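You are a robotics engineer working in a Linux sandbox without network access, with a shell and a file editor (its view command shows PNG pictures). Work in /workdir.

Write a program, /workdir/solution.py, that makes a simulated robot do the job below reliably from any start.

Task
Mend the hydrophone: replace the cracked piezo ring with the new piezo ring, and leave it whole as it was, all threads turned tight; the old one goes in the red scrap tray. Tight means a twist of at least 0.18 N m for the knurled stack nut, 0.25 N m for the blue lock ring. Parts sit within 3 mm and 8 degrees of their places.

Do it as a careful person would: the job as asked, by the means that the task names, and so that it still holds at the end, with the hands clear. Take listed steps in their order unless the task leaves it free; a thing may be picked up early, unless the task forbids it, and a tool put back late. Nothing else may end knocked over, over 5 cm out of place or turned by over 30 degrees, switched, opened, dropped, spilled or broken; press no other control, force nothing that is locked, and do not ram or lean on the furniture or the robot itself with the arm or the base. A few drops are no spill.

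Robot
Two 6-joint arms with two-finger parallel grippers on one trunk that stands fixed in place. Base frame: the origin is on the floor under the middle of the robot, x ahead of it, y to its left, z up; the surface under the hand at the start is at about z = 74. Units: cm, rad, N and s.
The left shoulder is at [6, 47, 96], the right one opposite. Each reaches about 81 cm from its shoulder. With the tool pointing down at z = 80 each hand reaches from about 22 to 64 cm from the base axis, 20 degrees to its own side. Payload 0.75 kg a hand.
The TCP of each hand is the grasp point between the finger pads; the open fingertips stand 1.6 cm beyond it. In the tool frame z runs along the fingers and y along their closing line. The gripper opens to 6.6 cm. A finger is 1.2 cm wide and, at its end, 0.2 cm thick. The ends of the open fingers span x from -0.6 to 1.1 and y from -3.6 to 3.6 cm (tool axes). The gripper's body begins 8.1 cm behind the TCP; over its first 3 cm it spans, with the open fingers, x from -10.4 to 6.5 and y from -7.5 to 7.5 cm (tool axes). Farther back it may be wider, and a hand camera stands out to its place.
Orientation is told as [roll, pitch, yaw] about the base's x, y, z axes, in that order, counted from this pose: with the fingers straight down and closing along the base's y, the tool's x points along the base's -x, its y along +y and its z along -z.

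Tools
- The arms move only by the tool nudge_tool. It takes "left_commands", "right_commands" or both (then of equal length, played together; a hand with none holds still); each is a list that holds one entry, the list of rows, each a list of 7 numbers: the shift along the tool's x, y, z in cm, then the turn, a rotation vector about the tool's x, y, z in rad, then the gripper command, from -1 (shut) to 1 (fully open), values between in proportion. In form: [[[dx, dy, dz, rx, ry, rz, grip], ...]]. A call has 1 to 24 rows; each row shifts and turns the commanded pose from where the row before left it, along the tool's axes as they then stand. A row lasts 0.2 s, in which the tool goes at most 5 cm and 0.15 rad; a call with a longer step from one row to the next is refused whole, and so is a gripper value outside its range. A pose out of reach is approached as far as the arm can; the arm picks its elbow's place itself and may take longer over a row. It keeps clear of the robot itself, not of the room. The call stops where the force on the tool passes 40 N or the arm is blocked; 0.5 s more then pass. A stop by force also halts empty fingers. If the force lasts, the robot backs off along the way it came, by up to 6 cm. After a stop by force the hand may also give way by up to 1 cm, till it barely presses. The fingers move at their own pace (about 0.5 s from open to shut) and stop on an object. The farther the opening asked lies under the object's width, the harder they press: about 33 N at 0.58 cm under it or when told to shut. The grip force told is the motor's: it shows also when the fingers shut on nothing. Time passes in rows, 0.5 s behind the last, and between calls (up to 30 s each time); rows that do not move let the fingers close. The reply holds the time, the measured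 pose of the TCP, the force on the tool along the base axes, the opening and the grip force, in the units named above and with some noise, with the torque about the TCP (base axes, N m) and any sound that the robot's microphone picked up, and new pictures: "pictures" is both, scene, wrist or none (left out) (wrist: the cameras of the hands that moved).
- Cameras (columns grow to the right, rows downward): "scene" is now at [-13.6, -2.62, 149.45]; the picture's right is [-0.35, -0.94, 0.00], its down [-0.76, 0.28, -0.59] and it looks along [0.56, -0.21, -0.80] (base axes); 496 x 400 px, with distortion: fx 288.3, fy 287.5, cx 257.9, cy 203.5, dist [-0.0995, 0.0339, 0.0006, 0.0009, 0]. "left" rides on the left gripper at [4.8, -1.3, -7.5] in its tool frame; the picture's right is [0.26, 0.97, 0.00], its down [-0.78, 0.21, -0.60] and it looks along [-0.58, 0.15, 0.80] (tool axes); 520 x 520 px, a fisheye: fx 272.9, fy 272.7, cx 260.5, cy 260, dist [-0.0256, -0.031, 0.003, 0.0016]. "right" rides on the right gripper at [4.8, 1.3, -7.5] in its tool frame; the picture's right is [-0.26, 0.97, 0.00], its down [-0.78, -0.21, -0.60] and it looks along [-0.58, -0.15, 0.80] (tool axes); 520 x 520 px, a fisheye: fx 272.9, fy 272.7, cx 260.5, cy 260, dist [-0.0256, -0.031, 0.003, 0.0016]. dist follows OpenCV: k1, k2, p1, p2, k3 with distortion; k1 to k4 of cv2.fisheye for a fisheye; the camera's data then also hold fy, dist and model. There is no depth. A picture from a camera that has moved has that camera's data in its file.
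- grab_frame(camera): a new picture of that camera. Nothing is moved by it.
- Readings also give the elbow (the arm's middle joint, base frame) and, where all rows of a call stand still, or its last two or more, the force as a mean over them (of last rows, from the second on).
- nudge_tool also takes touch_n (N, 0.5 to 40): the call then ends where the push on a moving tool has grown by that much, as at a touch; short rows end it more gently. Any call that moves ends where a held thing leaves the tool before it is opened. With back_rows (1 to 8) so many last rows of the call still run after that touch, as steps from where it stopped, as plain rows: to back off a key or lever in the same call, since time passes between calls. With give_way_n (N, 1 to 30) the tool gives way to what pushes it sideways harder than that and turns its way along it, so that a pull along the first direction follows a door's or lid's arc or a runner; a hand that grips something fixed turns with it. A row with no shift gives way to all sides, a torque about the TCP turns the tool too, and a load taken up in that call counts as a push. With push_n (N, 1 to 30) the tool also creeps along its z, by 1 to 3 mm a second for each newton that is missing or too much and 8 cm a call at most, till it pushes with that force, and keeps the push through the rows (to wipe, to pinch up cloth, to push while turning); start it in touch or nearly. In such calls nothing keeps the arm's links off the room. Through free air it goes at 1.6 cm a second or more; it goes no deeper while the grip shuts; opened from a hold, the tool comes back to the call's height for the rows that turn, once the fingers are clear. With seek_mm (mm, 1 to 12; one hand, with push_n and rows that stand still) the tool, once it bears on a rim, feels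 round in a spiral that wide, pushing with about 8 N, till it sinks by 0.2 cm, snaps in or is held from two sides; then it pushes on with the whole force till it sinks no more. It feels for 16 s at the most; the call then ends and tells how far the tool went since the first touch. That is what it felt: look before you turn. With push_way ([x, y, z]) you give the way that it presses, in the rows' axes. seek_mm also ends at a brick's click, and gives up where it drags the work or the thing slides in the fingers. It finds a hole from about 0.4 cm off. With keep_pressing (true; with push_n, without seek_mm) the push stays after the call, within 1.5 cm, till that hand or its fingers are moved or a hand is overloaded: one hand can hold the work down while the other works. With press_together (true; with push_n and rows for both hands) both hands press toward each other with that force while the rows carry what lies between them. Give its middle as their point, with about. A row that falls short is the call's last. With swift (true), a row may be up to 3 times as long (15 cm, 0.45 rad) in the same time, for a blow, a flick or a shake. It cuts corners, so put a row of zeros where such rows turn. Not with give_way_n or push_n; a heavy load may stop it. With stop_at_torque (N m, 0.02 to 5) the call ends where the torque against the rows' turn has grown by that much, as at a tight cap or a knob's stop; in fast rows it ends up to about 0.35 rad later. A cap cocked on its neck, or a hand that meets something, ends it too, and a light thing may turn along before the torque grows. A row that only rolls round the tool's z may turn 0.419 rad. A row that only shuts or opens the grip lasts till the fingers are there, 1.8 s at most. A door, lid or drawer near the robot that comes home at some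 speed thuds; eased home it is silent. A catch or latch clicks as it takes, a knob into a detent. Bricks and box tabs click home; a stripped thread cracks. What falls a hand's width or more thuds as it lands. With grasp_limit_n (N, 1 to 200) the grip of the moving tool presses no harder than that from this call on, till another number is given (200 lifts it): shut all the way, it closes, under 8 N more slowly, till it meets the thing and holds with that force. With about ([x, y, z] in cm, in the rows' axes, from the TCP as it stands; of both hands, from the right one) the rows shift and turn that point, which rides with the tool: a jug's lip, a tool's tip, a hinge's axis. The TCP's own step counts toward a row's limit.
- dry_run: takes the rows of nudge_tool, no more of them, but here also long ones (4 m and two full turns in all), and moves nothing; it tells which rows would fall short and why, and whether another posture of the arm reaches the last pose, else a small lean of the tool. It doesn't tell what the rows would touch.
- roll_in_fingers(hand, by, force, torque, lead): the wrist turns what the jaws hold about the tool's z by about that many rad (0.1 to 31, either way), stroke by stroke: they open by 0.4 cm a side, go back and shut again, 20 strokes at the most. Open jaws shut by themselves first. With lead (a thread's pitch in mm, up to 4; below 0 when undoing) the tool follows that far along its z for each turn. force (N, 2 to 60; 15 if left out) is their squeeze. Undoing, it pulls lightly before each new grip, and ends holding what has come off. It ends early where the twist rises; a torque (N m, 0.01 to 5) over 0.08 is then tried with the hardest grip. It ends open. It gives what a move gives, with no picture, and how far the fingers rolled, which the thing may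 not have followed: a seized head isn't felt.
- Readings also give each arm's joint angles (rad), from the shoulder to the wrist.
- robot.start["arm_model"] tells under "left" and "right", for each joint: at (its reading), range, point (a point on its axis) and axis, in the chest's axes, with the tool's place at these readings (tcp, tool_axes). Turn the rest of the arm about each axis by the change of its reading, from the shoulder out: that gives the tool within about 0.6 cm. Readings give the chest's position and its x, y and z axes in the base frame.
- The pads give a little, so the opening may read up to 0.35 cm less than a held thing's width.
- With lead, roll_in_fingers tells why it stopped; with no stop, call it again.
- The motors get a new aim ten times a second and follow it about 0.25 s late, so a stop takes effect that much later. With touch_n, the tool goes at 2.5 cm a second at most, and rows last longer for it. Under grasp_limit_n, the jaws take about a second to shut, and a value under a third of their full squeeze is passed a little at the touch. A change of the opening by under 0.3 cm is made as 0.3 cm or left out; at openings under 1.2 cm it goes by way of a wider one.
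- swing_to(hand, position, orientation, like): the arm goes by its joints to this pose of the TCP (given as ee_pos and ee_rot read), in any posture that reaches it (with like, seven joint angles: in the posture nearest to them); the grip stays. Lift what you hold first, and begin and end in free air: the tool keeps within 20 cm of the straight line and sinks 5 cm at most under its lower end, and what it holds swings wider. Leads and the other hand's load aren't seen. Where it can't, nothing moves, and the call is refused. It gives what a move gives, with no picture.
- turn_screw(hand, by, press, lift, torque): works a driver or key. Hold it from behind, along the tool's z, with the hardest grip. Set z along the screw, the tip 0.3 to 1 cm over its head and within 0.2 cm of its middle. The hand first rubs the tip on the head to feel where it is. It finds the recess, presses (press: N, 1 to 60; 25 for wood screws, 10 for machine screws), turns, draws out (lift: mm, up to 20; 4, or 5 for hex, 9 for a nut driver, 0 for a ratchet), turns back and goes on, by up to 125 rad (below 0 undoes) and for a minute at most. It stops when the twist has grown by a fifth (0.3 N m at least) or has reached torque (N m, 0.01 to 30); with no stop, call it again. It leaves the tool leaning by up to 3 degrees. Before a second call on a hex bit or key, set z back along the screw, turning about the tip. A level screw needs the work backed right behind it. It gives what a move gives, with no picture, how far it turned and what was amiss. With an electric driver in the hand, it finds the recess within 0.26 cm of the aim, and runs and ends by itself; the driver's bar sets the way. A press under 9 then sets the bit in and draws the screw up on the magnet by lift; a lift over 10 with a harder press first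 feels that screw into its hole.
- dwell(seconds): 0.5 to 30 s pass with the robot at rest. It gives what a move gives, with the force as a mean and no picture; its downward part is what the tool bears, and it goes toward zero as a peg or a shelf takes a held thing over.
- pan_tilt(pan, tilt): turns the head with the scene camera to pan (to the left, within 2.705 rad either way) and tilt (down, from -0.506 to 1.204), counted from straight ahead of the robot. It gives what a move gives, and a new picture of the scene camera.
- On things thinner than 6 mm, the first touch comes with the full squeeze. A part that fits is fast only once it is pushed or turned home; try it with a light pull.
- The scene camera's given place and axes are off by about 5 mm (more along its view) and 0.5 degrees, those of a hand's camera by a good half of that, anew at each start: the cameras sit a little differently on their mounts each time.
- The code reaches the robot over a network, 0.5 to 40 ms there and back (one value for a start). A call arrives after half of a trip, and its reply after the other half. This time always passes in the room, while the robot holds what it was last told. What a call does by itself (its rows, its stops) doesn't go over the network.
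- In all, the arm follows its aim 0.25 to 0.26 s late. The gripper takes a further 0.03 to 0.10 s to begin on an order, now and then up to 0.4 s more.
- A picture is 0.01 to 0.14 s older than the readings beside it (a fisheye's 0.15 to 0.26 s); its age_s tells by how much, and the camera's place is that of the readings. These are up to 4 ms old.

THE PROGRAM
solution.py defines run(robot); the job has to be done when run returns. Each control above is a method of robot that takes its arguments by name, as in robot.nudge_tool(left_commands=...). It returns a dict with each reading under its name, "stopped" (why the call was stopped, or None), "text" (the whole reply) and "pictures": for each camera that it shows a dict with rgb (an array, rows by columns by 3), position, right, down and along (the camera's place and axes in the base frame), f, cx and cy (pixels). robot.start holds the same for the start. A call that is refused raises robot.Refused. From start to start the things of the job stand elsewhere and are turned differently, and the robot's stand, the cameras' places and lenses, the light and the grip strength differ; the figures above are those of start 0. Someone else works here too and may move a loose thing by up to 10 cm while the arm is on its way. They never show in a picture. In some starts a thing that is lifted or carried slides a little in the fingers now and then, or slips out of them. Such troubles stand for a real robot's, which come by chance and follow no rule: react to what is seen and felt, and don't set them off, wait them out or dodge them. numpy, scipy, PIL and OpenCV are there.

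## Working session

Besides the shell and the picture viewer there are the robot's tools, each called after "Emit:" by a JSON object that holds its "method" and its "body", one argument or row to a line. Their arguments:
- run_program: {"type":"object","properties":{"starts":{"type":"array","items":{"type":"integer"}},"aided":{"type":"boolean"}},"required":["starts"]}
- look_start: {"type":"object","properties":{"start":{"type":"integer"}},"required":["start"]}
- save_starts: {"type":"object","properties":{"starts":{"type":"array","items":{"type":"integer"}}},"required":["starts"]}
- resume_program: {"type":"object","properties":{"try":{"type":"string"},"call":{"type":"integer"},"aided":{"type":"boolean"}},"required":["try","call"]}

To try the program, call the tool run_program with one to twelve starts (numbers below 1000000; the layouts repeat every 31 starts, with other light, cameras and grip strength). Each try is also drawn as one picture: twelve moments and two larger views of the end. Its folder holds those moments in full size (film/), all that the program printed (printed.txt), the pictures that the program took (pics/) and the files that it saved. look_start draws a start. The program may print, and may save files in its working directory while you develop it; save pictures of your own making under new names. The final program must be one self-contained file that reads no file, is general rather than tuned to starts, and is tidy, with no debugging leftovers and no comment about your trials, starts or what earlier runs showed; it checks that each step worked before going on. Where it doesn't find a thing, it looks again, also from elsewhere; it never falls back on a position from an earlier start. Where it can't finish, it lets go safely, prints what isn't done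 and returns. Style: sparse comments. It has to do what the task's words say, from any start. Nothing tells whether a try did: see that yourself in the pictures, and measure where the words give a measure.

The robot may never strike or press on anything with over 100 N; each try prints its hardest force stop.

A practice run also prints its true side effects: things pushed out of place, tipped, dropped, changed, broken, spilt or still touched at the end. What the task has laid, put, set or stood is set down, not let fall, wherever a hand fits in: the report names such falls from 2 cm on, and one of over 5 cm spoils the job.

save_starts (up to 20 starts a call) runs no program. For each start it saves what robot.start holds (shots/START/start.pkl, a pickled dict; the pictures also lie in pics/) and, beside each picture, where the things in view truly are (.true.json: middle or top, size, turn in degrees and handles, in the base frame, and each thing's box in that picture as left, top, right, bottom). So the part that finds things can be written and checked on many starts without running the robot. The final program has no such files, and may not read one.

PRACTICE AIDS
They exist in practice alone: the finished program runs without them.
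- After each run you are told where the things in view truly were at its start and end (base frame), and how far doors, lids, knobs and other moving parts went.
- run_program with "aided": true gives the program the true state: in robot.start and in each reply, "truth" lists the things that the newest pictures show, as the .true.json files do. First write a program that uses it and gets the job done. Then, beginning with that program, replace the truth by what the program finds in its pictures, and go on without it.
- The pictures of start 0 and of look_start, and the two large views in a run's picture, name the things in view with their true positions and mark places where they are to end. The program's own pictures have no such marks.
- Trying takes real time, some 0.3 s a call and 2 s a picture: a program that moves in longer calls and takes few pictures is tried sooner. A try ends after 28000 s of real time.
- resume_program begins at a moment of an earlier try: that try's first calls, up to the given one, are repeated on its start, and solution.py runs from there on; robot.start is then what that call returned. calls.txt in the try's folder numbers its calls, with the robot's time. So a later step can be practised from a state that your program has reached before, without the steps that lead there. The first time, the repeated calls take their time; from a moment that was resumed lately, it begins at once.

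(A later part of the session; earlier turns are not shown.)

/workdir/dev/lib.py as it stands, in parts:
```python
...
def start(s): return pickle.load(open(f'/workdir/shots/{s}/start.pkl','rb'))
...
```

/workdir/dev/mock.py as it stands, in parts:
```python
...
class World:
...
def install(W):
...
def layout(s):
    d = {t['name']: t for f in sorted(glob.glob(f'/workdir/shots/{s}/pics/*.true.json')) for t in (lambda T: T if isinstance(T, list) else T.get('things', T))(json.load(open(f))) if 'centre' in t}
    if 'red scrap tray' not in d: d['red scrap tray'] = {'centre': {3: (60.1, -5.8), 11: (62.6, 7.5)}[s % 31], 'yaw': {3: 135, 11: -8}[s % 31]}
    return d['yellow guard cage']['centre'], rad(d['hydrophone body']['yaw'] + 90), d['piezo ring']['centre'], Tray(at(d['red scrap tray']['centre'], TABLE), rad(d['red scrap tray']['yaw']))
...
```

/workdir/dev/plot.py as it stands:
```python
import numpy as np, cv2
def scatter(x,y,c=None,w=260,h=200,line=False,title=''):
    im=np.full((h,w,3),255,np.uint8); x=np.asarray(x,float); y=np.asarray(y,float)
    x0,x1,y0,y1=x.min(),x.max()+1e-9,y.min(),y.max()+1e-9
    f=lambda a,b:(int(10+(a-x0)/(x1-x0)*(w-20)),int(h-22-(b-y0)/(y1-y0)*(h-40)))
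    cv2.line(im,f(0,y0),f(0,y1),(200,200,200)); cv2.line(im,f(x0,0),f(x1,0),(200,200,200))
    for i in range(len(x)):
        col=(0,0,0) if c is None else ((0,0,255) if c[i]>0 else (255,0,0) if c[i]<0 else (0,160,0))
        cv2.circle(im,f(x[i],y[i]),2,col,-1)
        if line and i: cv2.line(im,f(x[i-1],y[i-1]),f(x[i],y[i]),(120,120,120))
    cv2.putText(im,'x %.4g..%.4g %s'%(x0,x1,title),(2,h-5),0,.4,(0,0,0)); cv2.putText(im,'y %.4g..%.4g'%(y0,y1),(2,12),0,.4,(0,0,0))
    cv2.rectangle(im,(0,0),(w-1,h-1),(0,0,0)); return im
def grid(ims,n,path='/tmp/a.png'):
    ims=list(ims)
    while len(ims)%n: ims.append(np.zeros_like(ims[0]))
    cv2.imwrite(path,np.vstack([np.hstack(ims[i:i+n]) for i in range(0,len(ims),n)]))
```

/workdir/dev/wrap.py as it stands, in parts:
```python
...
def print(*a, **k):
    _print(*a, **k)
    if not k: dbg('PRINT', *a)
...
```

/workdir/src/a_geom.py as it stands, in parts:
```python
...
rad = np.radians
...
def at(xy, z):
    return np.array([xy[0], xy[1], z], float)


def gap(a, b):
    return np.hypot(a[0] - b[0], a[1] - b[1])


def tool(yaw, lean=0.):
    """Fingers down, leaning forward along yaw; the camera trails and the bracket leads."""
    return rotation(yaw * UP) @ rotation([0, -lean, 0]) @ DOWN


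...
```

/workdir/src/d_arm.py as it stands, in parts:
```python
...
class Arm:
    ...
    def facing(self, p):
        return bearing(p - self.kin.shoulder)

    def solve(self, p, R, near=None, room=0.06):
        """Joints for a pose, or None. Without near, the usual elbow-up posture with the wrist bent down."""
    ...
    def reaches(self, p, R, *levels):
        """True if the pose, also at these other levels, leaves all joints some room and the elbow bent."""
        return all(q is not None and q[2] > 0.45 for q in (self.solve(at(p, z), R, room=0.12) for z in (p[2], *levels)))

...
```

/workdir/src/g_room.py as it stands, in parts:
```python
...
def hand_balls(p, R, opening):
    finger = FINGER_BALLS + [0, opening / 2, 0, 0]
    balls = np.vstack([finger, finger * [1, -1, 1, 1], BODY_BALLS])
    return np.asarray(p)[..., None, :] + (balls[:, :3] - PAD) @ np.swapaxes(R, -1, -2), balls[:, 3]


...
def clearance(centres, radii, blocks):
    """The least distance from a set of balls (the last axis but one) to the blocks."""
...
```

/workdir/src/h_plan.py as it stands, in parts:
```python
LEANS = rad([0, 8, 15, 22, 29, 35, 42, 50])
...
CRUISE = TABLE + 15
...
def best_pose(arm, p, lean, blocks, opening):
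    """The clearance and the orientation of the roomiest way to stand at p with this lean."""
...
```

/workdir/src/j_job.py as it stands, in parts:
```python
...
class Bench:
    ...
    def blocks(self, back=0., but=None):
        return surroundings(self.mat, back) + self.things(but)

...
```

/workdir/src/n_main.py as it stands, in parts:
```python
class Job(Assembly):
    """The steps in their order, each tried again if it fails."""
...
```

```bash
cd /workdir; cat dev/mock.py dev/mm.sh dev/wrap.py dev/g4.py dev/mk.sh dev/sum.sh
```

```text
"""Kinematic stand-in for the simulator: checks planning, reach, code paths and hand clearances."""
from lib import *
import lib, time, traceback
G = lib.__dict__
NAMES = [p.name for p in hydrophone()]
class Refused(Exception): pass
class Thing:
    def __init__(s, part, foot=None): s.name, s.shape, s.h, s.w, s.seat, s.thread, s.r = part.name, part.shape, part.height, part.width, part.seat, part.thread, part.radius; s.foot, s.u, s.fast = foot, 0., True
class World:
    Refused = Refused
    def __init__(s, S, body, gland, ring, tray, seed, drops=0., moves=0.):
        s.S, s.rng, s.drops, s.moves = S, np.random.default_rng(seed), drops, moves
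        s.body, s.gland, s.tray = at(body, TABLE), gland, tray; s.home = s.body.copy()
        s.stack = [Thing(p) for p in hydrophone()]; s.new = Thing(piezo('new piezo ring', None), at(ring, TABLE)); s.lying = [s.new]
        s.cracked = s.stack[2 * (seed % 2)]; s.t = 0.; s.n = 0; s.notes = {}; s.touch = 0
        s.K = {a: Kinematics(S, a) for a in ('left', 'right')}; s.q = {a: joints(s.K[a], S, a) for a in s.K}
        s.cmd = {a: readpose(S, a) for a in s.K}; s.w = {a: 6.6 for a in s.K}; s.held = {a: None for a in s.K}; s.F = {a: 0. for a in s.K}; s.T = dict(s.F)
        s.mat = find_mat(View(S['pictures']['scene'])) or Mat(24, -36, 20); s.start = s.reply(None, {c: S['pictures'][c] for c in S['pictures']}); s.start['arm_model'] = S['arm_model']
    def note(s, key, v): s.notes[key] = min(s.notes.get(key, (9, 0)), (round(float(v), 2), s.n))
    def pad(s, a): return s.K[a].forward(s.q[a])
    def reply(s, stopped, pics=None):
        r = {'t': s.t, 'stopped': stopped, 'text': '', 'pictures': pics or {}, 'chest axes': s.S['chest axes'], 'chest position': s.S['chest position']}
        for a, K in s.K.items():
            p, R = s.pad(a); full = np.zeros(7); full[K.used] = s.q[a]
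            r.update({a + '_ee_pos': p - R @ PAD, a + '_ee_rot': Rotation.from_matrix(R @ DOWN.T).as_euler('xyz'), a + '_joint angles': full, a + '_grip_width': s.w[a], a + '_wrist_force': [0, 0, s.F[a]], a + '_ft_torque': [0, 0, s.T[a]]})
        return r
    def foot(s, x): return s.body + (x.seat + (x.u * x.thread.pitch if x.thread is NUT_THREAD else 0)) * UP if x in s.stack else x.foot
    def pan_tilt(s, **k): s.t += 2; return s.reply(None, {'scene': s.S['pictures']['scene']})
    def shut(s, a):
        p, R = s.pad(a); top = s.stack[-1] if s.stack else None
        if gap(p, s.body + 3.5 * heading(s.gland)) < 1.1 and p[2] < 76.5: s.held[a], s.w[a] = 'gland', 1.5; return
        if top and top.shape is CAGE and gap(p, s.body) < 1 and 78 < p[2] < 80.3: s.held[a], s.w[a] = 'ring', 5.6; s.rel = s.body - p; return
        for x in s.lying + s.stack[-1:]:
            f = s.foot(x)
            if gap(p, f) < .8 and f[2] - .1 < p[2] < f[2] + x.h:
                s.held[a], s.w[a], x.hang, x.foot = x, x.w, (f - p) @ R, f
                if x in s.lying: s.lying.remove(x)
                elif not x.thread is NUT_THREAD: s.stack.remove(x); x.fast = x.shape is CAP or (x.thread and x.u < x.thread.turns)
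                if not x.thread and x.shape is not CAP or f[2] < 75: x.fast = False
                return
        s.w[a] = 0.
    def level(s): return (s.stack[-1].seat + s.stack[-1].h) if s.stack else 5.5
    def release(s, a, fall=False):
        x, s.held[a] = s.held[a], None
        if not isinstance(x, Thing) or x in s.stack: return
        if gap(x.foot, s.body) < .4:
            x.seat = 4.8 if x.h > 2 else s.level(); s.stack.append(x)
            if x.thread and not x.fast: x.u = x.thread.turns
        else:
            if not fall: s.note('fall', -(x.foot[2] - TABLE))
            x.foot = at(x.foot + (s.rng.normal(0, 2.5, 3) if fall else 0), TABLE + .4 * (clearance(at(x.foot, TABLE)[None], 0, [tray_block(s.tray)]) <= 0)); s.lying.append(x)
            if gap(x.foot, s.body) < 3 + x.r: x.foot = s.body + (3.1 + x.r) * unit(x.foot - s.body) * [1, 1, 0]
    def nudge_tool(s, pictures=None, stop_at_torque=None, swift=False, grasp_limit_n=None, **k):
        (key, (rows,)), = k.items(); a = key.split('_')[0]; o = 'left' if a == 'right' else 'right'; stopped = None; s.n += 1; t0 = s.t
        assert 1 <= len(rows) <= 24
        for row in rows:
            assert norm(row[:3]) <= (15 if swift else 5) and norm(row[3:6]) <= (.45 if swift else .15), row
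            s.t += .2; want = (row[6] + 1) * 3.3
            if want < .1 and s.held[a] is None and s.w[a] > 0: s.shut(a)
            elif want > s.w[a] or s.held[a] is None: s.release(a); s.w[a] = want
            P, R = s.cmd[a]; P, R = P + R @ row[:3], R @ rotation(row[3:6]); s.cmd[a] = P, R
            p0, R0 = s.pad(a); qc = s.K[a].inverse(P + R @ PAD, R, s.q[a])[0] - SAG; p, R = s.K[a].forward(np.clip(s.q[a], qc - PLAY, qc + PLAY)); x = s.held[a]; dyaw = rotvec(R @ R0.T)[2]; z = p[2]; s.T[a] = -.1 * np.sign(dyaw) if abs(dyaw) > .005 else s.T[a]
            th = s.stack[-1] if x == 'ring' and s.held[o] == 'gland' else x if isinstance(x, Thing) and x.thread is NUT_THREAD else None
            if th is not None and th not in s.stack and gap(th.foot, s.body) < .4 and th.foot[2] < TABLE + 10.8 and dyaw < -.05: th.seat, th.u = s.level(), th.thread.turns - .001; s.stack.append(th)
            if th in s.stack:
                th.u += dyaw / TURN; p[2] = p0[2]; th.fast = True
                if th.u < 0: s.T[a] = .1 - th.u * TURN * 2; stopped = 'torque' if stop_at_torque and dyaw < 0 else None
                if th.u > th.thread.turns - .02:
                    th.u, th.fast = min(th.u, th.thread.turns), False
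                    if th is x and z > p0[2] + .2: s.stack.remove(th); p[2] = z
            elif x == 'ring': p[2] = p0[2]; s.body = at(p + s.rel, TABLE); s.gland += dyaw; s.note('drag', clearance(np.array([s.body + 3.6 * heading(s.gland), s.body]), np.array([.6, 2.6]), [tray_block(s.tray)] + [post(y.foot, y.r, 75) for y in s.lying]))
            elif x == 'gland': p = p0
            elif x is not None:
                f = p + R @ x.hang; over = gap(f, s.body) < .5
                floor = TABLE + ((4.8 if x.h > 2 else s.level() + .6 * (x.thread is not None)) if over else .4 * (clearance(at(f, TABLE)[None], 0, [tray_block(s.tray)]) <= 0))
                if x.shape is CAP and over and f[2] < floor - 1.5: x.fast = True
                if x.fast and f[2] > floor + (1.2 if x.shape is CAP else 99): x.fast = False
                p[2] += floor - f[2] if f[2] < floor or x.fast else 0
            s.F[a] = 12 * (p[2] - z)
            q, miss = s.K[a].inverse(p, R, s.q[a]); s.q[a] = q
            if miss > .05 or s.K[a].room(q) < 0: s.note('reach', min(-miss, s.K[a].room(q)))
            c, r = hand_balls(p, R, s.w[a]); s.note('room', clearance(c, r, surroundings(s.mat, 62)))
            c2, r2 = hand_balls(*s.pad(o), s.w[o]); s.note('hands', (norm(c[:, None] - c2, axis=-1) - r[:, None] - r2).min())
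            things = [post(y.foot, y.r, TABLE + y.h) for y in s.lying if gap(y.foot, p) > 1.2] + tray_walls(s.tray)
            top = s.stack[-1] if s.stack else None; whole = [post(s.body, 2.6, 78.8), post(s.body, 2.1 if top and top.h > 2 else 1.4, TABLE + (top.seat + top.h if top and top.h > 2 else 10.9))]
            if gap(p, s.body) > 1 and not (p[2] < 80 and gap(p, s.body + 3.3 * heading(s.gland)) < 4): things += whole
            s.note('parts', clearance(c, r, things))
            if isinstance(x, Thing):
                x.foot = p + R @ x.hang
                if gap(x.foot, s.body) > 1: s.note('load', clearance((x.foot + (x.r - .6 * (x.shape is CAGE)) * UP)[None], x.r, things + hand_blocks(*s.pad(o), s.w[o])))
                if x not in s.stack and x.foot[2] > 77 and s.rng.random() < s.drops: s.release(a, True); s.w[a] = 0.; stopped = 'left the tool'
            elif x is None and s.rng.random() < s.moves:
                y = min(s.lying, key=lambda y: gap(y.foot, p), default=None)
                for _ in range(20 * (y is not None and 3 < gap(y.foot, p) < 15)):
                    f = y.foot + s.rng.uniform(4, 10) * heading(s.rng.uniform(0, 7))
                    if over_mat(s.mat, f, 2) and clearance(f[None], y.r, [tray_block(s.tray)] + body_blocks(s.body) + [post(z.foot, z.r, 80) for z in s.lying if z is not y]) > 1: y.foot = f; s.moves = 0; break
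            if stopped: s.cmd[a] = p - R @ PAD, R; break
        s.t += .5; s.touch += (s.t - t0) * any(s.held.values())
        return s.reply(stopped, {a: s.S['pictures'][a]} if pictures else None)
def install(W):
    def locate(view, shape, foot, side, rise=.4, tilt=0.):
        if shape is WHOLE: c = [W.body] if len(W.stack) == 7 else []
        elif shape.top == 4.8: c = [W.body]
        else: c = [W.foot(x) for x in W.lying + W.stack[-1:] + [h for h in W.held.values() if isinstance(h, Thing)] if x.shape == shape]
        c = [f for f in c if gap(f, foot) < 1.4 * side and abs(f[2] - foot[2]) < rise + .5 and view.sees(f + shape.top * UP + shape.rims[0][0] * np.array([heading(a) for a in range(12)])).mean() > .35]
        return Fit(c[0].copy(), UP, .8) if c else None
    G.update(locate=locate, fit_mount=lambda *a: 1, find_mat=lambda v: W.mat, find_cage=lambda v, m: W.body.copy(), find_gland=lambda v, f: W.gland % TURN,
             find_tray=lambda v, m: W.tray if v.sees(W.tray.middle[None])[0] else None,
             find_strays=lambda v, m, known, white: [at(x.foot, TABLE) for x in W.lying if v.sees(x.foot[None] + UP)[0] and clearance(np.linspace(x.foot + .8 * UP, v.p, 120), 0, known) > .5])
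    def cracked(j):
        try: ORIG(j)
        except Trouble as t:
            if 'alike' not in str(t): raise
        return j.stack[W.stack.index(W.cracked)]
    Assembly.find_cracked = cracked
ORIG = Assembly.find_cracked
def layout(s):
    d = {t['name']: t for f in sorted(glob.glob(f'/workdir/shots/{s}/pics/*.true.json')) for t in (lambda T: T if isinstance(T, list) else T.get('things', T))(json.load(open(f))) if 'centre' in t}
    if 'red scrap tray' not in d: d['red scrap tray'] = {'centre': {3: (60.1, -5.8), 11: (62.6, 7.5)}[s % 31], 'yaw': {3: 135, 11: -8}[s % 31]}
    return d['yellow guard cage']['centre'], rad(d['hydrophone body']['yaw'] + 90), d['piezo ring']['centre'], Tray(at(d['red scrap tray']['centre'], TABLE), rad(d['red scrap tray']['yaw']))
def shuffled(seed):
    r = np.random.default_rng(seed); S = start(seed % 20); mat = find_mat(View(S['pictures']['scene']))
    while True:
        f = lambda a, b, m: np.array([r.uniform(a, b), r.uniform(mat.right + m, mat.left - m), TABLE])
        body, ring, tray = f(36, 54, 8), f(31, 63, 2), Tray(f(35, 59, 7), r.uniform(-.5, .5))
        if clearance(body[None], 0, [tray_block(tray)]) > 5 and clearance(ring[None], 0, [tray_block(tray)]) > 4.5 and gap(body, ring) > 9 and abs(body[1]) < 23: return S, body, r.uniform(-1.3, 1.5), ring, tray
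def one(s, drops=0., moves=0., loud=False):
    S, *L = (start(s), *layout(s)) if s < 100 else shuffled(s)
    W = World(S, *L, s, drops, moves); install(W); out = []; G['print'] = lambda *a: out.append(' '.join(map(str, a))); t0 = time.time()
    try: G['run'](W)
    except Exception: out.append(traceback.format_exc()[-900:])
    ok = len(W.stack) == 7 and W.new in W.stack and W.cracked in W.lying and clearance(at(W.cracked.foot, TABLE)[None], 0, [tray_block(W.tray)]) <= 0 and all(x.u < -.005 for x in W.stack if x.thread)
    print(s, 'OK ' if ok else 'BAD', 't=%.0f n=%d cpu %.0f' % (W.t, W.n, time.time() - t0), 'back %.1f' % gap(W.body, W.home), {k: v for k, v in W.notes.items() if v[0] < {'fall': -.6, 'hands': .5, 'reach': 0}.get(k, .1)}, *[o.replace('Trying again', 'TA') for i, o in enumerate(out) if 'mended' not in o and 'Not done' not in o and o not in out[:i]], flush=True)
    return W
if __name__ == '__main__':
    for s in eval(sys.argv[1]): one(s, *map(float, sys.argv[2:]))
#!/bin/bash
# mm.sh from to [drops] [moves]
cd /workdir/dev; export OMP_NUM_THREADS=1 OPENBLAS_NUM_THREADS=1
(timeout 560 python mock.py "range($1,$2,2)" $3 $4 > /tmp/m1.txt & timeout 560 python mock.py "range($1+1,$2,2)" $3 $4 > /tmp/m2.txt; wait); cat /tmp/m1.txt /tmp/m2.txt | cut -c1-${W:-330}


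import pickle, time, traceback, sys, os, io
np.set_printoptions(precision=2, suppress=True, linewidth=220)
T0 = time.time()
DBG = open('dbg.txt', 'w')
def dbg(*a): __import__('builtins').print(*a, file=DBG, flush=True)
class Logged:
    def __init__(s, robot, base=0):
        s._r = robot; s.start = robot.start; s.Refused = robot.Refused; s.log = [('start', {}, robot.start)]; s.base = base; s.truth = {}
    @property
    def n(s): return s.base + len(s.log) - 1
    def __getattr__(s, name):
        f = getattr(s._r, name)
        def g(**kw):
            t0 = time.time(); r = f(**kw); r['wall'] = time.time() - t0; s.log.append((name, kw, r)); s.truth.update(truths(r))
            if r.get('stopped') or r.get('heard'): dbg('   !! #%d' % s.n, str(r.get('stopped')).replace('; the commanded pose is now the measured one', ''), r.get('heard'))
            return r
        return g
    def save(s): pickle.dump(s.log, open('log.pkl', 'wb'))
def truths(r): return {t['name'] + ('*' if t['name'] == 'piezo ring' and t['centre'][2] > 78 else ''): t for t in r.get('truth', []) if 'centre' in t}
def tr(r, *keys):
    return '; '.join('%s %s y%d t%d' % (n.split()[-1] if 'piezo' not in n else n[:7], t['centre'], t['yaw'], t['tilt']) for n, t in truths(r).items() if any(k in n for k in keys or ('hydrophone b', 'hydrophone c', 'lock', 'cage', 'nut', 'insul', 'electr', 'piezo r')))
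def show(a, tag=''):
    dbg('  ', tag, '#%d' % a.link.robot.n, a.side[0], a.p, 'yaw %.0f' % np.degrees(bearing(-a.R[:, 0])), 'F', a.reading('wrist_force'), 'T', a.reading('ft_torque'), 'w', a.width)
VIEWS = []; FITS = []; JOB = []
def hook(owner, name, after):
    f = owner[name] if isinstance(owner, dict) else getattr(owner, name)
    def g(*a, **k):
        r = f(*a, **k); after(r, *a, **k); return r
    if isinstance(owner, dict): owner[name] = g
    else: setattr(owner, name, g)
def _fit(r, view, shape, foot, *a):
    if r is None: r = Fit(foot, UP, 0.)
    FITS.append((copy(view), shape, r, getattr(view, 'n', JOB[0].link.robot.n)))
    dbg('     fit #%d' % FITS[-1][3], 'h%.1f' % shape.top, r.foot, 'tilt', np.degrees(r.axis[:2]).round(1), 's %.2f' % r.score)
def _look(v, a): v.n = a.link.robot.n; v.side = a.side; VIEWS.append(v); v.truth = truths(a.link.reply)
hook(globals(), 'locate', _fit); hook(Arm, 'look', _look)
hook(globals(), 'fit_mount', lambda r, a, v: dbg('   mount %.2f' % r, a.eye))
hook(globals(), 'fit_joints', lambda r, a: dbg('   joints', a.side, r[0], r[1].round(1), np.degrees(a.offset)))
hook(globals(), 'find_gland', lambda r, *a: dbg('   gland', r and round(np.degrees(r)), tr(JOB[0].link.reply, 'body')))
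hook(globals(), 'find_tray', lambda r, *a: dbg('   tray', r, tr(JOB[0].link.reply, 'tray')))
hook(globals(), 'find_strays', lambda r, *a: dbg('   strays', *r[:4]))
hook(globals(), 'make_plan', lambda r, *a: dbg('   plan', r.worker.side, r.station, round(np.degrees(r.heading)), r.margin, 'via', r.route[1], 'spots', *[p[:2] for p in r.spots]))
_print = print
def print(*a, **k):
    _print(*a, **k)
    if not k: dbg('PRINT', *a)
hook(Arm, 'grip', lambda r, a, *k: show(a, 'grip' if r else 'GRIP FAILED'))
class Pk(pickle.Pickler):
    def persistent_id(s, o):
        if isinstance(o, Link): return 'link'
        for n in ('CAP', 'CAGE', 'NUT_THREAD', 'RING_THREAD'):
            if o is globals()[n]: return n
        if type(o) in (Shape, Mat, Tray, Plan): return (type(o).__name__, *o)
        if type(o) in (Arm, Part, Kinematics, Job): return None
    def reducer_override(s, o):
        if type(o) in (Arm, Part, Kinematics, Job): return (dict, ((('__class', type(o).__name__), ('__dict', o.__dict__)),))
        return NotImplemented
def thaw(o, seen):
    if id(o) in seen: return seen[id(o)]
    if isinstance(o, dict) and '__class' in o:
        x = seen[id(o)] = object.__new__(globals()[o['__class']]); x.__dict__.update({k: thaw(v, seen) for k, v in o['__dict'].items()}); return x
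    if type(o) is tuple: return tuple(thaw(v, seen) for v in o)
    if type(o) is list: return [thaw(v, seen) for v in o]
    if isinstance(o, Plan): return Plan(*[thaw(v, seen) for v in o])
    return o
def checkpoint(job, name):
    r = job.link.robot; job.t = job.link.reply['t']; job.n = r.n; job.step = name; [a.motors for a in job.arms]
    Pk(open('ck_%d.pkl' % r.n, 'wb')).dump(job); dbg('== %s done #%d t=%.0f real %.0f calls %.0f' % (name, r.n, job.t, time.time() - T0, sum(x[2].get('wall', 0) for x in r.log)), tr({'truth': list(r.truth.values())}, 'body'))
def begin(robot):
    if robot.start['t'] == 0:
        JOB.append(Job(Logged(robot))); return JOB[0]
    import glob
    for f in sorted(glob.glob('/workdir/runs/*/ck_*.pkl'), key=os.path.getmtime)[::-1]:
        link = Link(Logged(robot)); u = pickle.Unpickler(open(f, 'rb'))
        u.persistent_load = lambda i: link if i == 'link' else globals()[i] if isinstance(i, str) else globals()[i[0]](*i[1:])
        job = thaw(u.load(), {})
        if abs(job.t - robot.start['t']) < 0.3 and all(norm(a.kin.forward(a.solved[1])[0] - a.read_pose()[0]) < 0.3 for a in job.arms):
            link.robot.base = job.n; dbg('resumed', f, job.step); JOB.append(job); return job
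    raise Exception('no checkpoint')
def finish(job):
    job.link.robot.save()
    light = lambda v: {k: x for k, x in v.__dict__.items() if k != 'image'}
    pickle.dump(([light(v) for v in VIEWS], [(light(v), tuple(s), tuple(f), n) for v, s, f, n in FITS]), open('views.pkl', 'wb'))
def steps(robot, table, first=id):
    job = begin(robot); first(job); names = [n for n, _ in table]; t0 = time.time()
    try:
        for name, f in table[names.index(job.step) + 1 if hasattr(job, 'step') else 0:]:
            f(job); checkpoint(job, name)
    except Exception:
        dbg(traceback.format_exc()); print(traceback.format_exc()[-200:]); checkpoint(job, getattr(job, 'step', None))
    finally:
        finish(job); dbg('real %.0f s' % (time.time() - t0))
KEY = {'new piezo ring': 'piezo ring', 'lower piezo ring': 'piezo', 'upper piezo ring': 'piezo', 'brass electrode': 'electr', 'green insulator': 'insul', 'stack nut': 'stack nut', 'black cap': 'phone cap', 'yellow cage': 'cage'}
def tru(j, *k): return tr(j.link.reply, *k)
def near(j, part, a):
    return tr({'truth': [t for t in j.link.reply.get('truth', []) if gap(t.get('centre', (0, 0)), a.p) < 3 and KEY[part.name] in t['name'] and abs(t['centre'][2] - a.p[2] + part.grip[2] - part.height / 2) < 1 + part.skirt * 5]})
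def body(j): return tru(j, 'hydrophone b')[5:]
hook(Assembly, 'line_up', lambda r, j, part, *a: dbg('   lined up', part.name, r[0], 'hang', part.hang, 'tilt', np.degrees(rotvec(r[1] @ j.worker.R.T)).round(1), near(j, part, j.worker)))
hook(Assembly, 'find_cracked', lambda r, j: dbg('   cracked', r.name, tru(j, 'cracked')))
def _shift(r, a, p, *k, **o):
    j = JOB[0]; h = j.held; dbg('     shift #%d' % a.link.robot.n, 'to', p, 'off', a.p - p, 'F', a.reading('wrist_force'), h and near(j, h[1], a), body(j)[-7:])
hook(Arm, 'shift', _shift)
hook(Assembly, 'wiggle', lambda r, j, p, *k: dbg('     WIGGLE #%d' % j.link.robot.n, 'off', j.worker.p - p, 'F', j.worker.reading('wrist_force'), near(j, j.held[1], j.worker), body(j)[-7:]))
hook(Assembly, 'comes_up', lambda r, j, pull: dbg('     comes_up', pull, r))
hook(Assembly, 'lower', lambda r, j, part, *k: dbg('   lowered', part.name, 'to %.2f' % r))
hook(Arm, 'settle', lambda r, a, p, *k, **o: dbg('     settle #%d' % a.link.robot.n, r, a.p - p, 'bias', a.bias))
hook(Turning, 'turn', lambda r, j, part, way, **o: dbg('     turn #%d' % j.link.robot.n, 'u %.2f' % part.undone, 'yaw %.2f' % j.yaw, r, j.worker.p, 'Tz', j.worker.twist, 'Fz', j.worker.push, j.worker.width, tru(j, 'stack nut' if part.thread is NUT_THREAD else 'lock'), body(j)))
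hook(Turning, 'twist', lambda r, j, part: dbg('   TWIST', part.name, r, 'u %.2f' % part.undone, 'idle %.2f' % np.median(j.idle_twists)))
def _lay(r, j, spot, R): dbg('   laid', j.lying[-1].name, j.lying[-1].foot)
hook(Handling, 'lay', _lay)
def name(j):
    j.cracked = j.attempt(j.find_cracked); j.new.seat = j.cracked.seat
def off(i): return lambda j: (j.cracked is None or i >= j.parts.index(j.cracked)) and j.attempt(j.take_off, j.parts[i])
def on(i): return lambda j: i >= j.parts.index(j.cracked) and j.attempt(j.put_on, j.new if j.parts[i] is j.cracked else j.parts[i])
TABLE_ = [('setup', lambda j: j.attempt(j.set_up)), ('off6', off(6)), ('off5', off(5)), ('name', name)]
TABLE_ += [('off%d' % i, off(i)) for i in range(4, -1, -1)] + [('on%d' % i, on(i)) for i in range(7)]
TABLE_ += [('unhold', lambda j: j.attempt(j.unhold)), ('scrap', lambda j: j.attempt(j.scrap, j.cracked)), ('back', lambda j: j.attempt(j.put_back)), ('home', Job.withdraw)]
def run(robot):
    dbg(time.ctime()); steps(robot, TABLE_); dbg(time.ctime())
#!/bin/bash
cd /workdir; if [ -n "$1" ]; then cat src/*.py dev/wrap.py dev/$1.py > solution.py; else cat src/*.py > solution.py; fi; python -c "exec(open('/workdir/solution.py').read().replace(\"open('dbg.txt', 'w')\",'None'))" && wc -l solution.py
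#!/bin/bash
for d in /workdir/runs/$1*; do echo "#### $(basename $d)"; grep -h "^==\|PRINT\|!!\|WIGGLE\|TWIST\|cracked\|plan\|FAILED\|lowered\|Error\|UTC\| 2026$" $d/dbg.txt | grep -v "torque grew\|lined\|laid\|shift" | sed 's/ calls [0-9]*//; s/ body \[/ [/' | cut -c1-${2:-170}; done
```

```bash
cd /workdir/dev; cat lib.py; cat > /tmp/q1.py <<'EOF'
import sys; sys.path.insert(0,'/workdir/dev')
from mock import *
S=start(11); L=layout(11); W=World(S,*L,11); install(W)
print(L)
j=Job(W); arm=j.arms[0]
for p in ([62.6,7.5,74.85],[60,9,74.85],[59,10,74.85]):
  p=np.array(p)
  for lean in LEANS:
    out=[]
    for sw in (0,):
        R=tool(arm.facing(p)+sw,lean)
        for z in (p[2], CRUISE+0.85):
            q=arm.solve(at(p,z),R,room=0.12)
            out.append(None if q is None else q.round(2))
    print(p, gap(p,arm.kin.shoulder).round(1), np.degrees(lean).round(), out)
EOF
python /tmp/q1.py
```

```text
import sys, pickle, glob, json, os
sys.path.insert(0,'/workdir/dev')
for f in sorted(glob.glob('/workdir/src/*.py')): exec(compile(open(f).read(), f, 'exec'))
from plot import grid, scatter
np.set_printoptions(precision=3, suppress=True, linewidth=200)
def load(run): return pickle.load(open(f'/workdir/runs/{run}/log.pkl','rb'))
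def start(s): return pickle.load(open(f'/workdir/shots/{s}/start.pkl','rb'))
def readpose(r,side): return np.array(r[side+'_ee_pos'],float), Rotation.from_euler('xyz', r[side+'_ee_rot']).as_matrix() @ DOWN
def shots(run):
    last=None
    for i,(n,k,r) in enumerate(load(run)):
        if 'left_ee_pos' in r: last=r
        for c,p in r.get('pictures',{}).items():
            if c!='scene': yield i,c,p,last,r,n
def crop(v,uv,marks=(),size=400,pad=25,gamma=.7):
    lo=np.maximum(uv.min(0)-pad,0); hi=uv.max(0)+pad; s=int(min(max(hi-lo),v.rgb.shape[0])); c=(lo+hi)/2; o=np.clip((c-s/2).astype(int),0,np.array(v.rgb.shape[1::-1])-s)
    im=(255*(v.rgb[o[1]:o[1]+s,o[0]:o[0]+s,::-1]/255.)**gamma).astype(np.uint8); k=size/s
    im=cv2.resize(im,(size,size),interpolation=cv2.INTER_CUBIC)
    for pts,col in marks:
        for q in pts: cv2.circle(im,tuple((((q-o+.5)*k-.5)*16).astype(int).tolist()),16,col,-1,cv2.LINE_AA,4)
    return im
MOUNT0={'right':(np.array([4.82,1.26,-7.41]),rotation([-0.448,-0.583,1.759])),'left':(np.array([4.8,-1.3,-7.37]),rotation([-0.544,-0.419,1.265]))}
OFF1={'left':rad([-1.0, 0.233, 0.096, 2.776, -0.297, -2.022]),'right':rad([0.065, 0.422, -0.251, 0.06, -0.443, 0.433])}
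def joints(K,r,side): p,R=readpose(r,side); return K.inverse(p+R@PAD,R,np.array(r[side+'_joint angles'])[K.used])[0]
def posed(K,pic,r,side,off,m=np.zeros(6)):
    v=View(pic); v.q=joints(K,r,side); P,R=K.forward(v.q+off); v.p=P+R@(MOUNT0[side][0]+m[:3]); v.R=R@MOUNT0[side][1]@rotation(m[3:]); v.hand=(P,R,r[side+'_grip_width']); return v
def truths(r): return {t['name']:t for t in r.get('truth',[]) if 'centre' in t}
def draw(v,shape,f,size=400,text='',pad=14):
    P,T=outline(shape,f.foot,f.axis,v); uv=v.project(P@upright(f.axis).T+f.foot) if len(P) else v.project(f.foot)[None]
    im=crop(v,uv,[(uv,(0,0,255))],size,pad); cv2.putText(im,text+' %.2f'%f.score,(2,14),0,.5,(0,0,0),3); cv2.putText(im,text+' %.2f'%f.score,(2,14),0,.5,(0,255,255)); return im
def views(run):
    V,F=pickle.load(open(f'/workdir/runs/{run}/views.pkl','rb')); out=[]
    for d in V:
        v=object.__new__(View); v.__dict__.update(d); v.image=cv2.GaussianBlur(v.rgb.astype(np.float32),(0,0),.7); out.append(v)
    return out
([39.9, 1.0, 82.7], np.float64(0.19198621771937624), [31.9, 13.9, 74.7], Tray(middle=array([62.6,  7.5, 74. ]), angle=np.float64(-0.13962634015954636)))
[62.6   7.5  74.85] 69.0 0.0 [None, None]
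[62.6   7.5  74.85] 69.0 8.0 [None, None]
[62.6   7.5  74.85] 69.0 15.0 [None, None]
[62.6   7.5  74.85] 69.0 22.0 [None, None]
[62.6   7.5  74.85] 69.0 29.0 [None, array([ 0.61,  1.07,  0.38, -0.  ,  1.19, -0.  ])]
[62.6   7.5  74.85] 69.0 35.0 [array([ 0.61,  1.09,  0.88, -0.  ,  0.56, -0.  ]), array([ 0.61,  0.89,  0.76, -0.  ,  0.88, -0.  ])]
[62.6   7.5  74.85] 69.0 42.0 [array([ 0.61,  1.04,  1.05, -0.  ,  0.32, -0.  ]), array([ 0.61,  0.8 ,  0.99, -0.  ,  0.62, -0.  ])]
[62.6   7.5  74.85] 69.0 50.0 [None, array([ 0.61,  0.74,  1.18, -0.  ,  0.35, -0.  ])]
[60.    9.   74.85] 66.1 0.0 [None, None]
[60.    9.   74.85] 66.1 8.0 [None, None]
[60.    9.   74.85] 66.1 15.0 [None, None]
[60.    9.   74.85] 66.1 22.0 [None, array([ 0.61,  1.  ,  0.48, -0.  ,  1.28, -0.  ])]
[60.    9.   74.85] 66.1 29.0 [array([ 0.61,  1.02,  0.98, -0.  ,  0.63, -0.  ]), array([ 0.61,  0.83,  0.85, -0.  ,  0.96, -0.  ])]
[60.    9.   74.85] 66.1 35.0 [array([ 0.61,  0.97,  1.13, -0.  ,  0.43, -0.  ]), array([ 0.61,  0.74,  1.04, -0.  ,  0.75, -0.  ])]
[60.    9.   74.85] 66.1 42.0 [None, array([ 0.61,  0.68,  1.22, -0.  ,  0.52, -0.  ])]
[60.    9.   74.85] 66.1 50.0 [None, array([ 0.61,  0.63,  1.37, -0.  ,  0.26, -0.  ])]
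[59.   10.   74.85] 64.7 0.0 [None, None]
[59.   10.   74.85] 64.7 8.0 [None, None]
[59.   10.   74.85] 64.7 15.0 [None, None]
[59.   10.   74.85] 64.7 22.0 [array([ 0.61,  1.05,  0.89, -0.  ,  0.82, -0.  ]), array([ 0.61,  0.88,  0.71, -0.  ,  1.17, -0.  ])]
[59.   10.   74.85] 64.7 29.0 [array([ 0.61,  0.97,  1.09, -0.  ,  0.57, -0.  ]), array([ 0.61,  0.76,  0.98, -0.  ,  0.9 , -0.  ])]
[59.   10.   74.85] 64.7 35.0 [array([ 0.61,  0.93,  1.23, -0.  ,  0.38, -0.  ]), array([ 0.61,  0.69,  1.14, -0.  ,  0.7 , -0.  ])]
[59.   10.   74.85] 64.7 42.0 [None, array([ 0.61,  0.63,  1.3 , -0.  ,  0.48, -0.  ])]
[59.   10.   74.85] 64.7 50.0 [None, None]
```

View /workdir/shots/11/pics/000_scene.png

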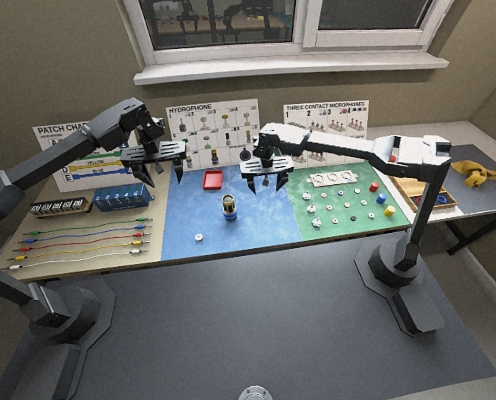

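```bash
cd /workdir/dev; cat > /tmp/q1.py <<'EOF'
import sys; sys.path.insert(0,'/workdir/dev')
from mock import *
S=start(11); L=layout(11); W=World(S,*L,11); install(W)
j=Job(W); arm=j.arms[0]; j.mat=W.mat; j.tray=W.tray; j.foot=W.body; print(W.mat)
part=j.new
for p in ([62.6,7.5,74.85],[60,9,74.85],[59.5,9.5,74.85],[45,-5,74.45],[40,-8,74.45],[48,10,74.45],[40,10,74.45],[30,14,74.45]):
  p=np.array(p)
  print(p, gap(p,arm.kin.shoulder).round(1), [round(float(best_pose(arm,p,lean,j.blocks(p[0]+8),4.4)[0]),2) for lean in LEANS])
EOF
python /tmp/q1.py
```

```text
Mat(front=np.float64(24.0), right=np.float64(-25.75), left=np.float64(29.25))
[62.6   7.5  74.85] 69.0 [-1.0, -1.0, -1.0, -1.0, -1.0, -1.0, -1.0, -1.0]
[60.    9.   74.85] 66.1 [-1.0, -1.0, -1.0, -1.0, -1.0, -1.0, -1.0, -1.0]
[59.5   9.5  74.85] 65.4 [-1.0, -1.0, -1.0, -1.0, -1.0, -1.0, -1.0, -1.0]
[45.   -5.   74.45] 65.0 [-1.0, -1.0, -1.0, -1.0, -1.0, -1.0, -1.0, -1.0]
[40.   -8.   74.45] 64.7 [-1.0, -1.0, -1.0, -1.0, -1.0, -1.0, -1.0, -1.0]
[48.   10.   74.45] 56.0 [2.23, 2.29, 2.63, 3.13, 3.15, 3.99, 4.16, 4.37]
[40.   10.   74.45] 50.3 [1.62, 1.77, 2.12, 2.56, 3.37, 3.97, 3.7, 3.73]
[30.   14.   74.45] 40.8 [2.34, 3.38, 2.56, 2.16, 2.31, 2.18, 2.07, 3.01]
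```

```bash
cd /workdir/dev; cat > /tmp/q1.py <<'EOF'
import sys; sys.path.insert(0,'/workdir/dev')
from mock import *
S=start(11); L=layout(11); W=World(S,*L,11); install(W)
j=Job(W); arm=j.arms[0]; j.mat=W.mat; j.tray=W.tray; j.foot=W.body; print(W.mat)
part=j.new
for p in ([62.6,7.5,74.85],[60,9,74.85],[61,7.5,74.85]):
  p=np.array(p)
  for lean in rad([22,29,35]):
   for sw in rad([0,15,30]):
    R=tool(arm.facing(p)+sw,lean)
    c,r=hand_balls(p,R,4.4)
    print(p,np.degrees([lean,sw]).round(),arm.reaches(p,R,CRUISE+.85),np.array([clearance(c,r,[b]) for b in j.blocks(p[0]+8)]).round(1))
EOF
python /tmp/q1.py
```

```text
Mat(front=np.float64(24.0), right=np.float64(-25.75), left=np.float64(29.25))
[62.6   7.5  74.85] [22.  0.] False [33.8 33.6 18.3 17.8  5.4  7.3  7.   8.  10.  12.  14.  12.8 13.1 12.5  3.5  0.2  1.8  0.8]
[62.6   7.5  74.85] [22. 15.] False [32.9 32.3 18.5 18.1  6.3  7.6  6.5  7.5  9.5 11.5 13.5 12.5 13.1 13.   4.3  0.2  2.3  0.4]
[62.6   7.5  74.85] [22. 30.] False [32.5 31.  19.1 18.7  7.2  7.5  6.3  7.2  9.2 11.2 13.2 11.4 11.8 12.1  4.7  0.3  2.7  0.2]
[62.6   7.5  74.85] [29.  0.] False [31.5 34.  17.4 17.1  5.8  7.7  8.5  9.5 11.5 13.5 15.5 12.1 12.1 11.7  3.8  0.   1.3  0.9]
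[62.6   7.5  74.85] [29. 15.] False [30.3 32.6 17.9 17.6  6.7  8.7  8.3  9.3 11.3 13.3 15.3 11.7 12.3 11.8  4.5  0.   1.8  0.4]
[62.6   7.5  74.85] [29. 30.] False [29.8 31.  18.8 18.6  7.5  9.   8.2  9.2 11.1 13.1 15.1 10.3 10.9 10.   4.9  0.2  2.2  0.1]
[62.6   7.5  74.85] [35.  0.] True [29.6 34.3 16.6 16.5  6.1  8.1  9.9 10.9 12.9 14.9 16.9 11.3 11.4 11.1  4.  -0.1  0.9  1. ]
[62.6   7.5  74.85] [35. 15.] False [28.1 32.9 17.3 17.3  6.9  8.9  9.8 10.9 12.8 14.8 16.8 11.  11.3 10.3  4.6 -0.1  1.4  0.4]
[62.6   7.5  74.85] [35. 30.] False [27.5 31.  18.4 18.5  7.5  9.5  9.8 10.8 12.8 14.8 16.8  9.4 10.2  8.   4.9  0.2  1.6  0.1]
[60.    9.   74.85] [22.  0.] False [31.4 35.1 16.9 16.3  5.4  7.2  7.   8.  10.  12.  14.  11.  11.2 10.5  6.3 -0.4 -0.3  1.9]
[60.    9.   74.85] [22. 15.] False [30.5 33.8 17.1 16.6  6.3  7.6  6.5  7.5  9.5 11.5 13.5 11.1 11.5 10.8  7.  -0.4  0.1  1.5]
[60.    9.   74.85] [22. 30.] False [30.  32.5 17.6 17.2  7.2  7.5  6.3  7.2  9.2 11.2 13.2 10.  10.4 10.6  7.5 -0.4  0.5  1.2]
[60.    9.   74.85] [29.  0.] True [29.1 35.5 16.1 15.6  5.8  7.7  8.6  9.5 11.5 13.5 15.5 10.5 10.4  9.9  6.5 -0.5 -0.5  2. ]
[60.    9.   74.85] [29. 15.] True [27.9 34.1 16.6 16.1  6.7  8.7  8.3  9.3 11.3 13.3 15.3 10.3 10.3  9.8  7.3 -0.5 -0.1  1.4]
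[60.    9.   74.85] [29. 30.] True [27.3 32.5 17.4 17.1  7.5  9.   8.2  9.2 11.1 13.1 15.1  9.   9.5  9.1  7.7 -0.5  0.2  1.1]
[60.    9.   74.85] [35.  0.] True [27.1 35.8 15.3 15.   6.1  8.   9.9 10.9 12.9 14.9 16.9  9.9  9.8  9.4  6.7 -0.7 -0.7  2.1]
[60.    9.   74.85] [35. 15.] True [25.7 34.4 16.  15.8  6.9  8.9  9.8 10.9 12.8 14.8 16.8  9.6  9.4  9.   7.3 -0.7 -0.4  1.4]
[60.    9.   74.85] [35. 30.] True [25.  32.5 17.1 17.   7.5  9.5  9.8 10.8 12.8 14.8 16.8  8.2  8.9  7.4  7.7 -0.6 -0.1  0.9]
[61.    7.5  74.85] [22.  0.] False [32.4 33.6 18.3 17.8  5.4  7.2  7.   8.  10.  12.  14.  11.4 11.6 11.   5.1  0.4  0.6  0.7]
[61.    7.5  74.85] [22. 15.] False [31.4 32.4 18.5 18.   6.3  7.7  6.5  7.5  9.5 11.5 13.5 11.4 11.8 11.4  5.8  0.3  1.1  0.3]
[61.    7.5  74.85] [22. 30.] False [31.  31.1 19.1 18.7  7.1  7.5  6.3  7.2  9.2 11.2 13.2 10.2 10.5 10.7  6.3  0.5  1.5  0. ]
[61.    7.5  74.85] [29.  0.] False [30.1 34.  17.4 17.1  5.7  7.7  8.6  9.6 11.5 13.5 15.5 10.8 10.7 10.2  5.3  0.2  0.3  0.7]
[61.    7.5  74.85] [29. 15.] False [28.8 32.7 17.8 17.6  6.7  8.7  8.3  9.3 11.3 13.3 15.3 10.5 10.8 10.3  6.1  0.2  0.7  0.3]
[61.    7.5  74.85] [29. 30.] False [28.2 31.1 18.7 18.6  7.4  9.   8.2  9.2 11.1 13.1 15.1  9.   9.5  9.   6.5  0.4  1.  -0. ]
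[61.    7.5  74.85] [35.  0.] True [28.2 34.4 16.6 16.5  6.   8.   9.9 10.9 12.9 14.9 16.9 10.1 10.   9.7  5.5  0.   0.1  0.8]
[61.    7.5  74.85] [35. 15.] True [26.7 33.  17.3 17.2  6.9  8.9  9.8 10.9 12.8 14.8 16.8  9.8  9.8  9.5  6.1  0.1  0.3  0.2]
[61.    7.5  74.85] [35. 30.] False [25.9 31.1 18.4 18.5  7.5  9.5  9.8 10.8 12.8 14.8 16.8  8.2  8.9  7.1  6.5  0.4  0.6 -0.1]
```

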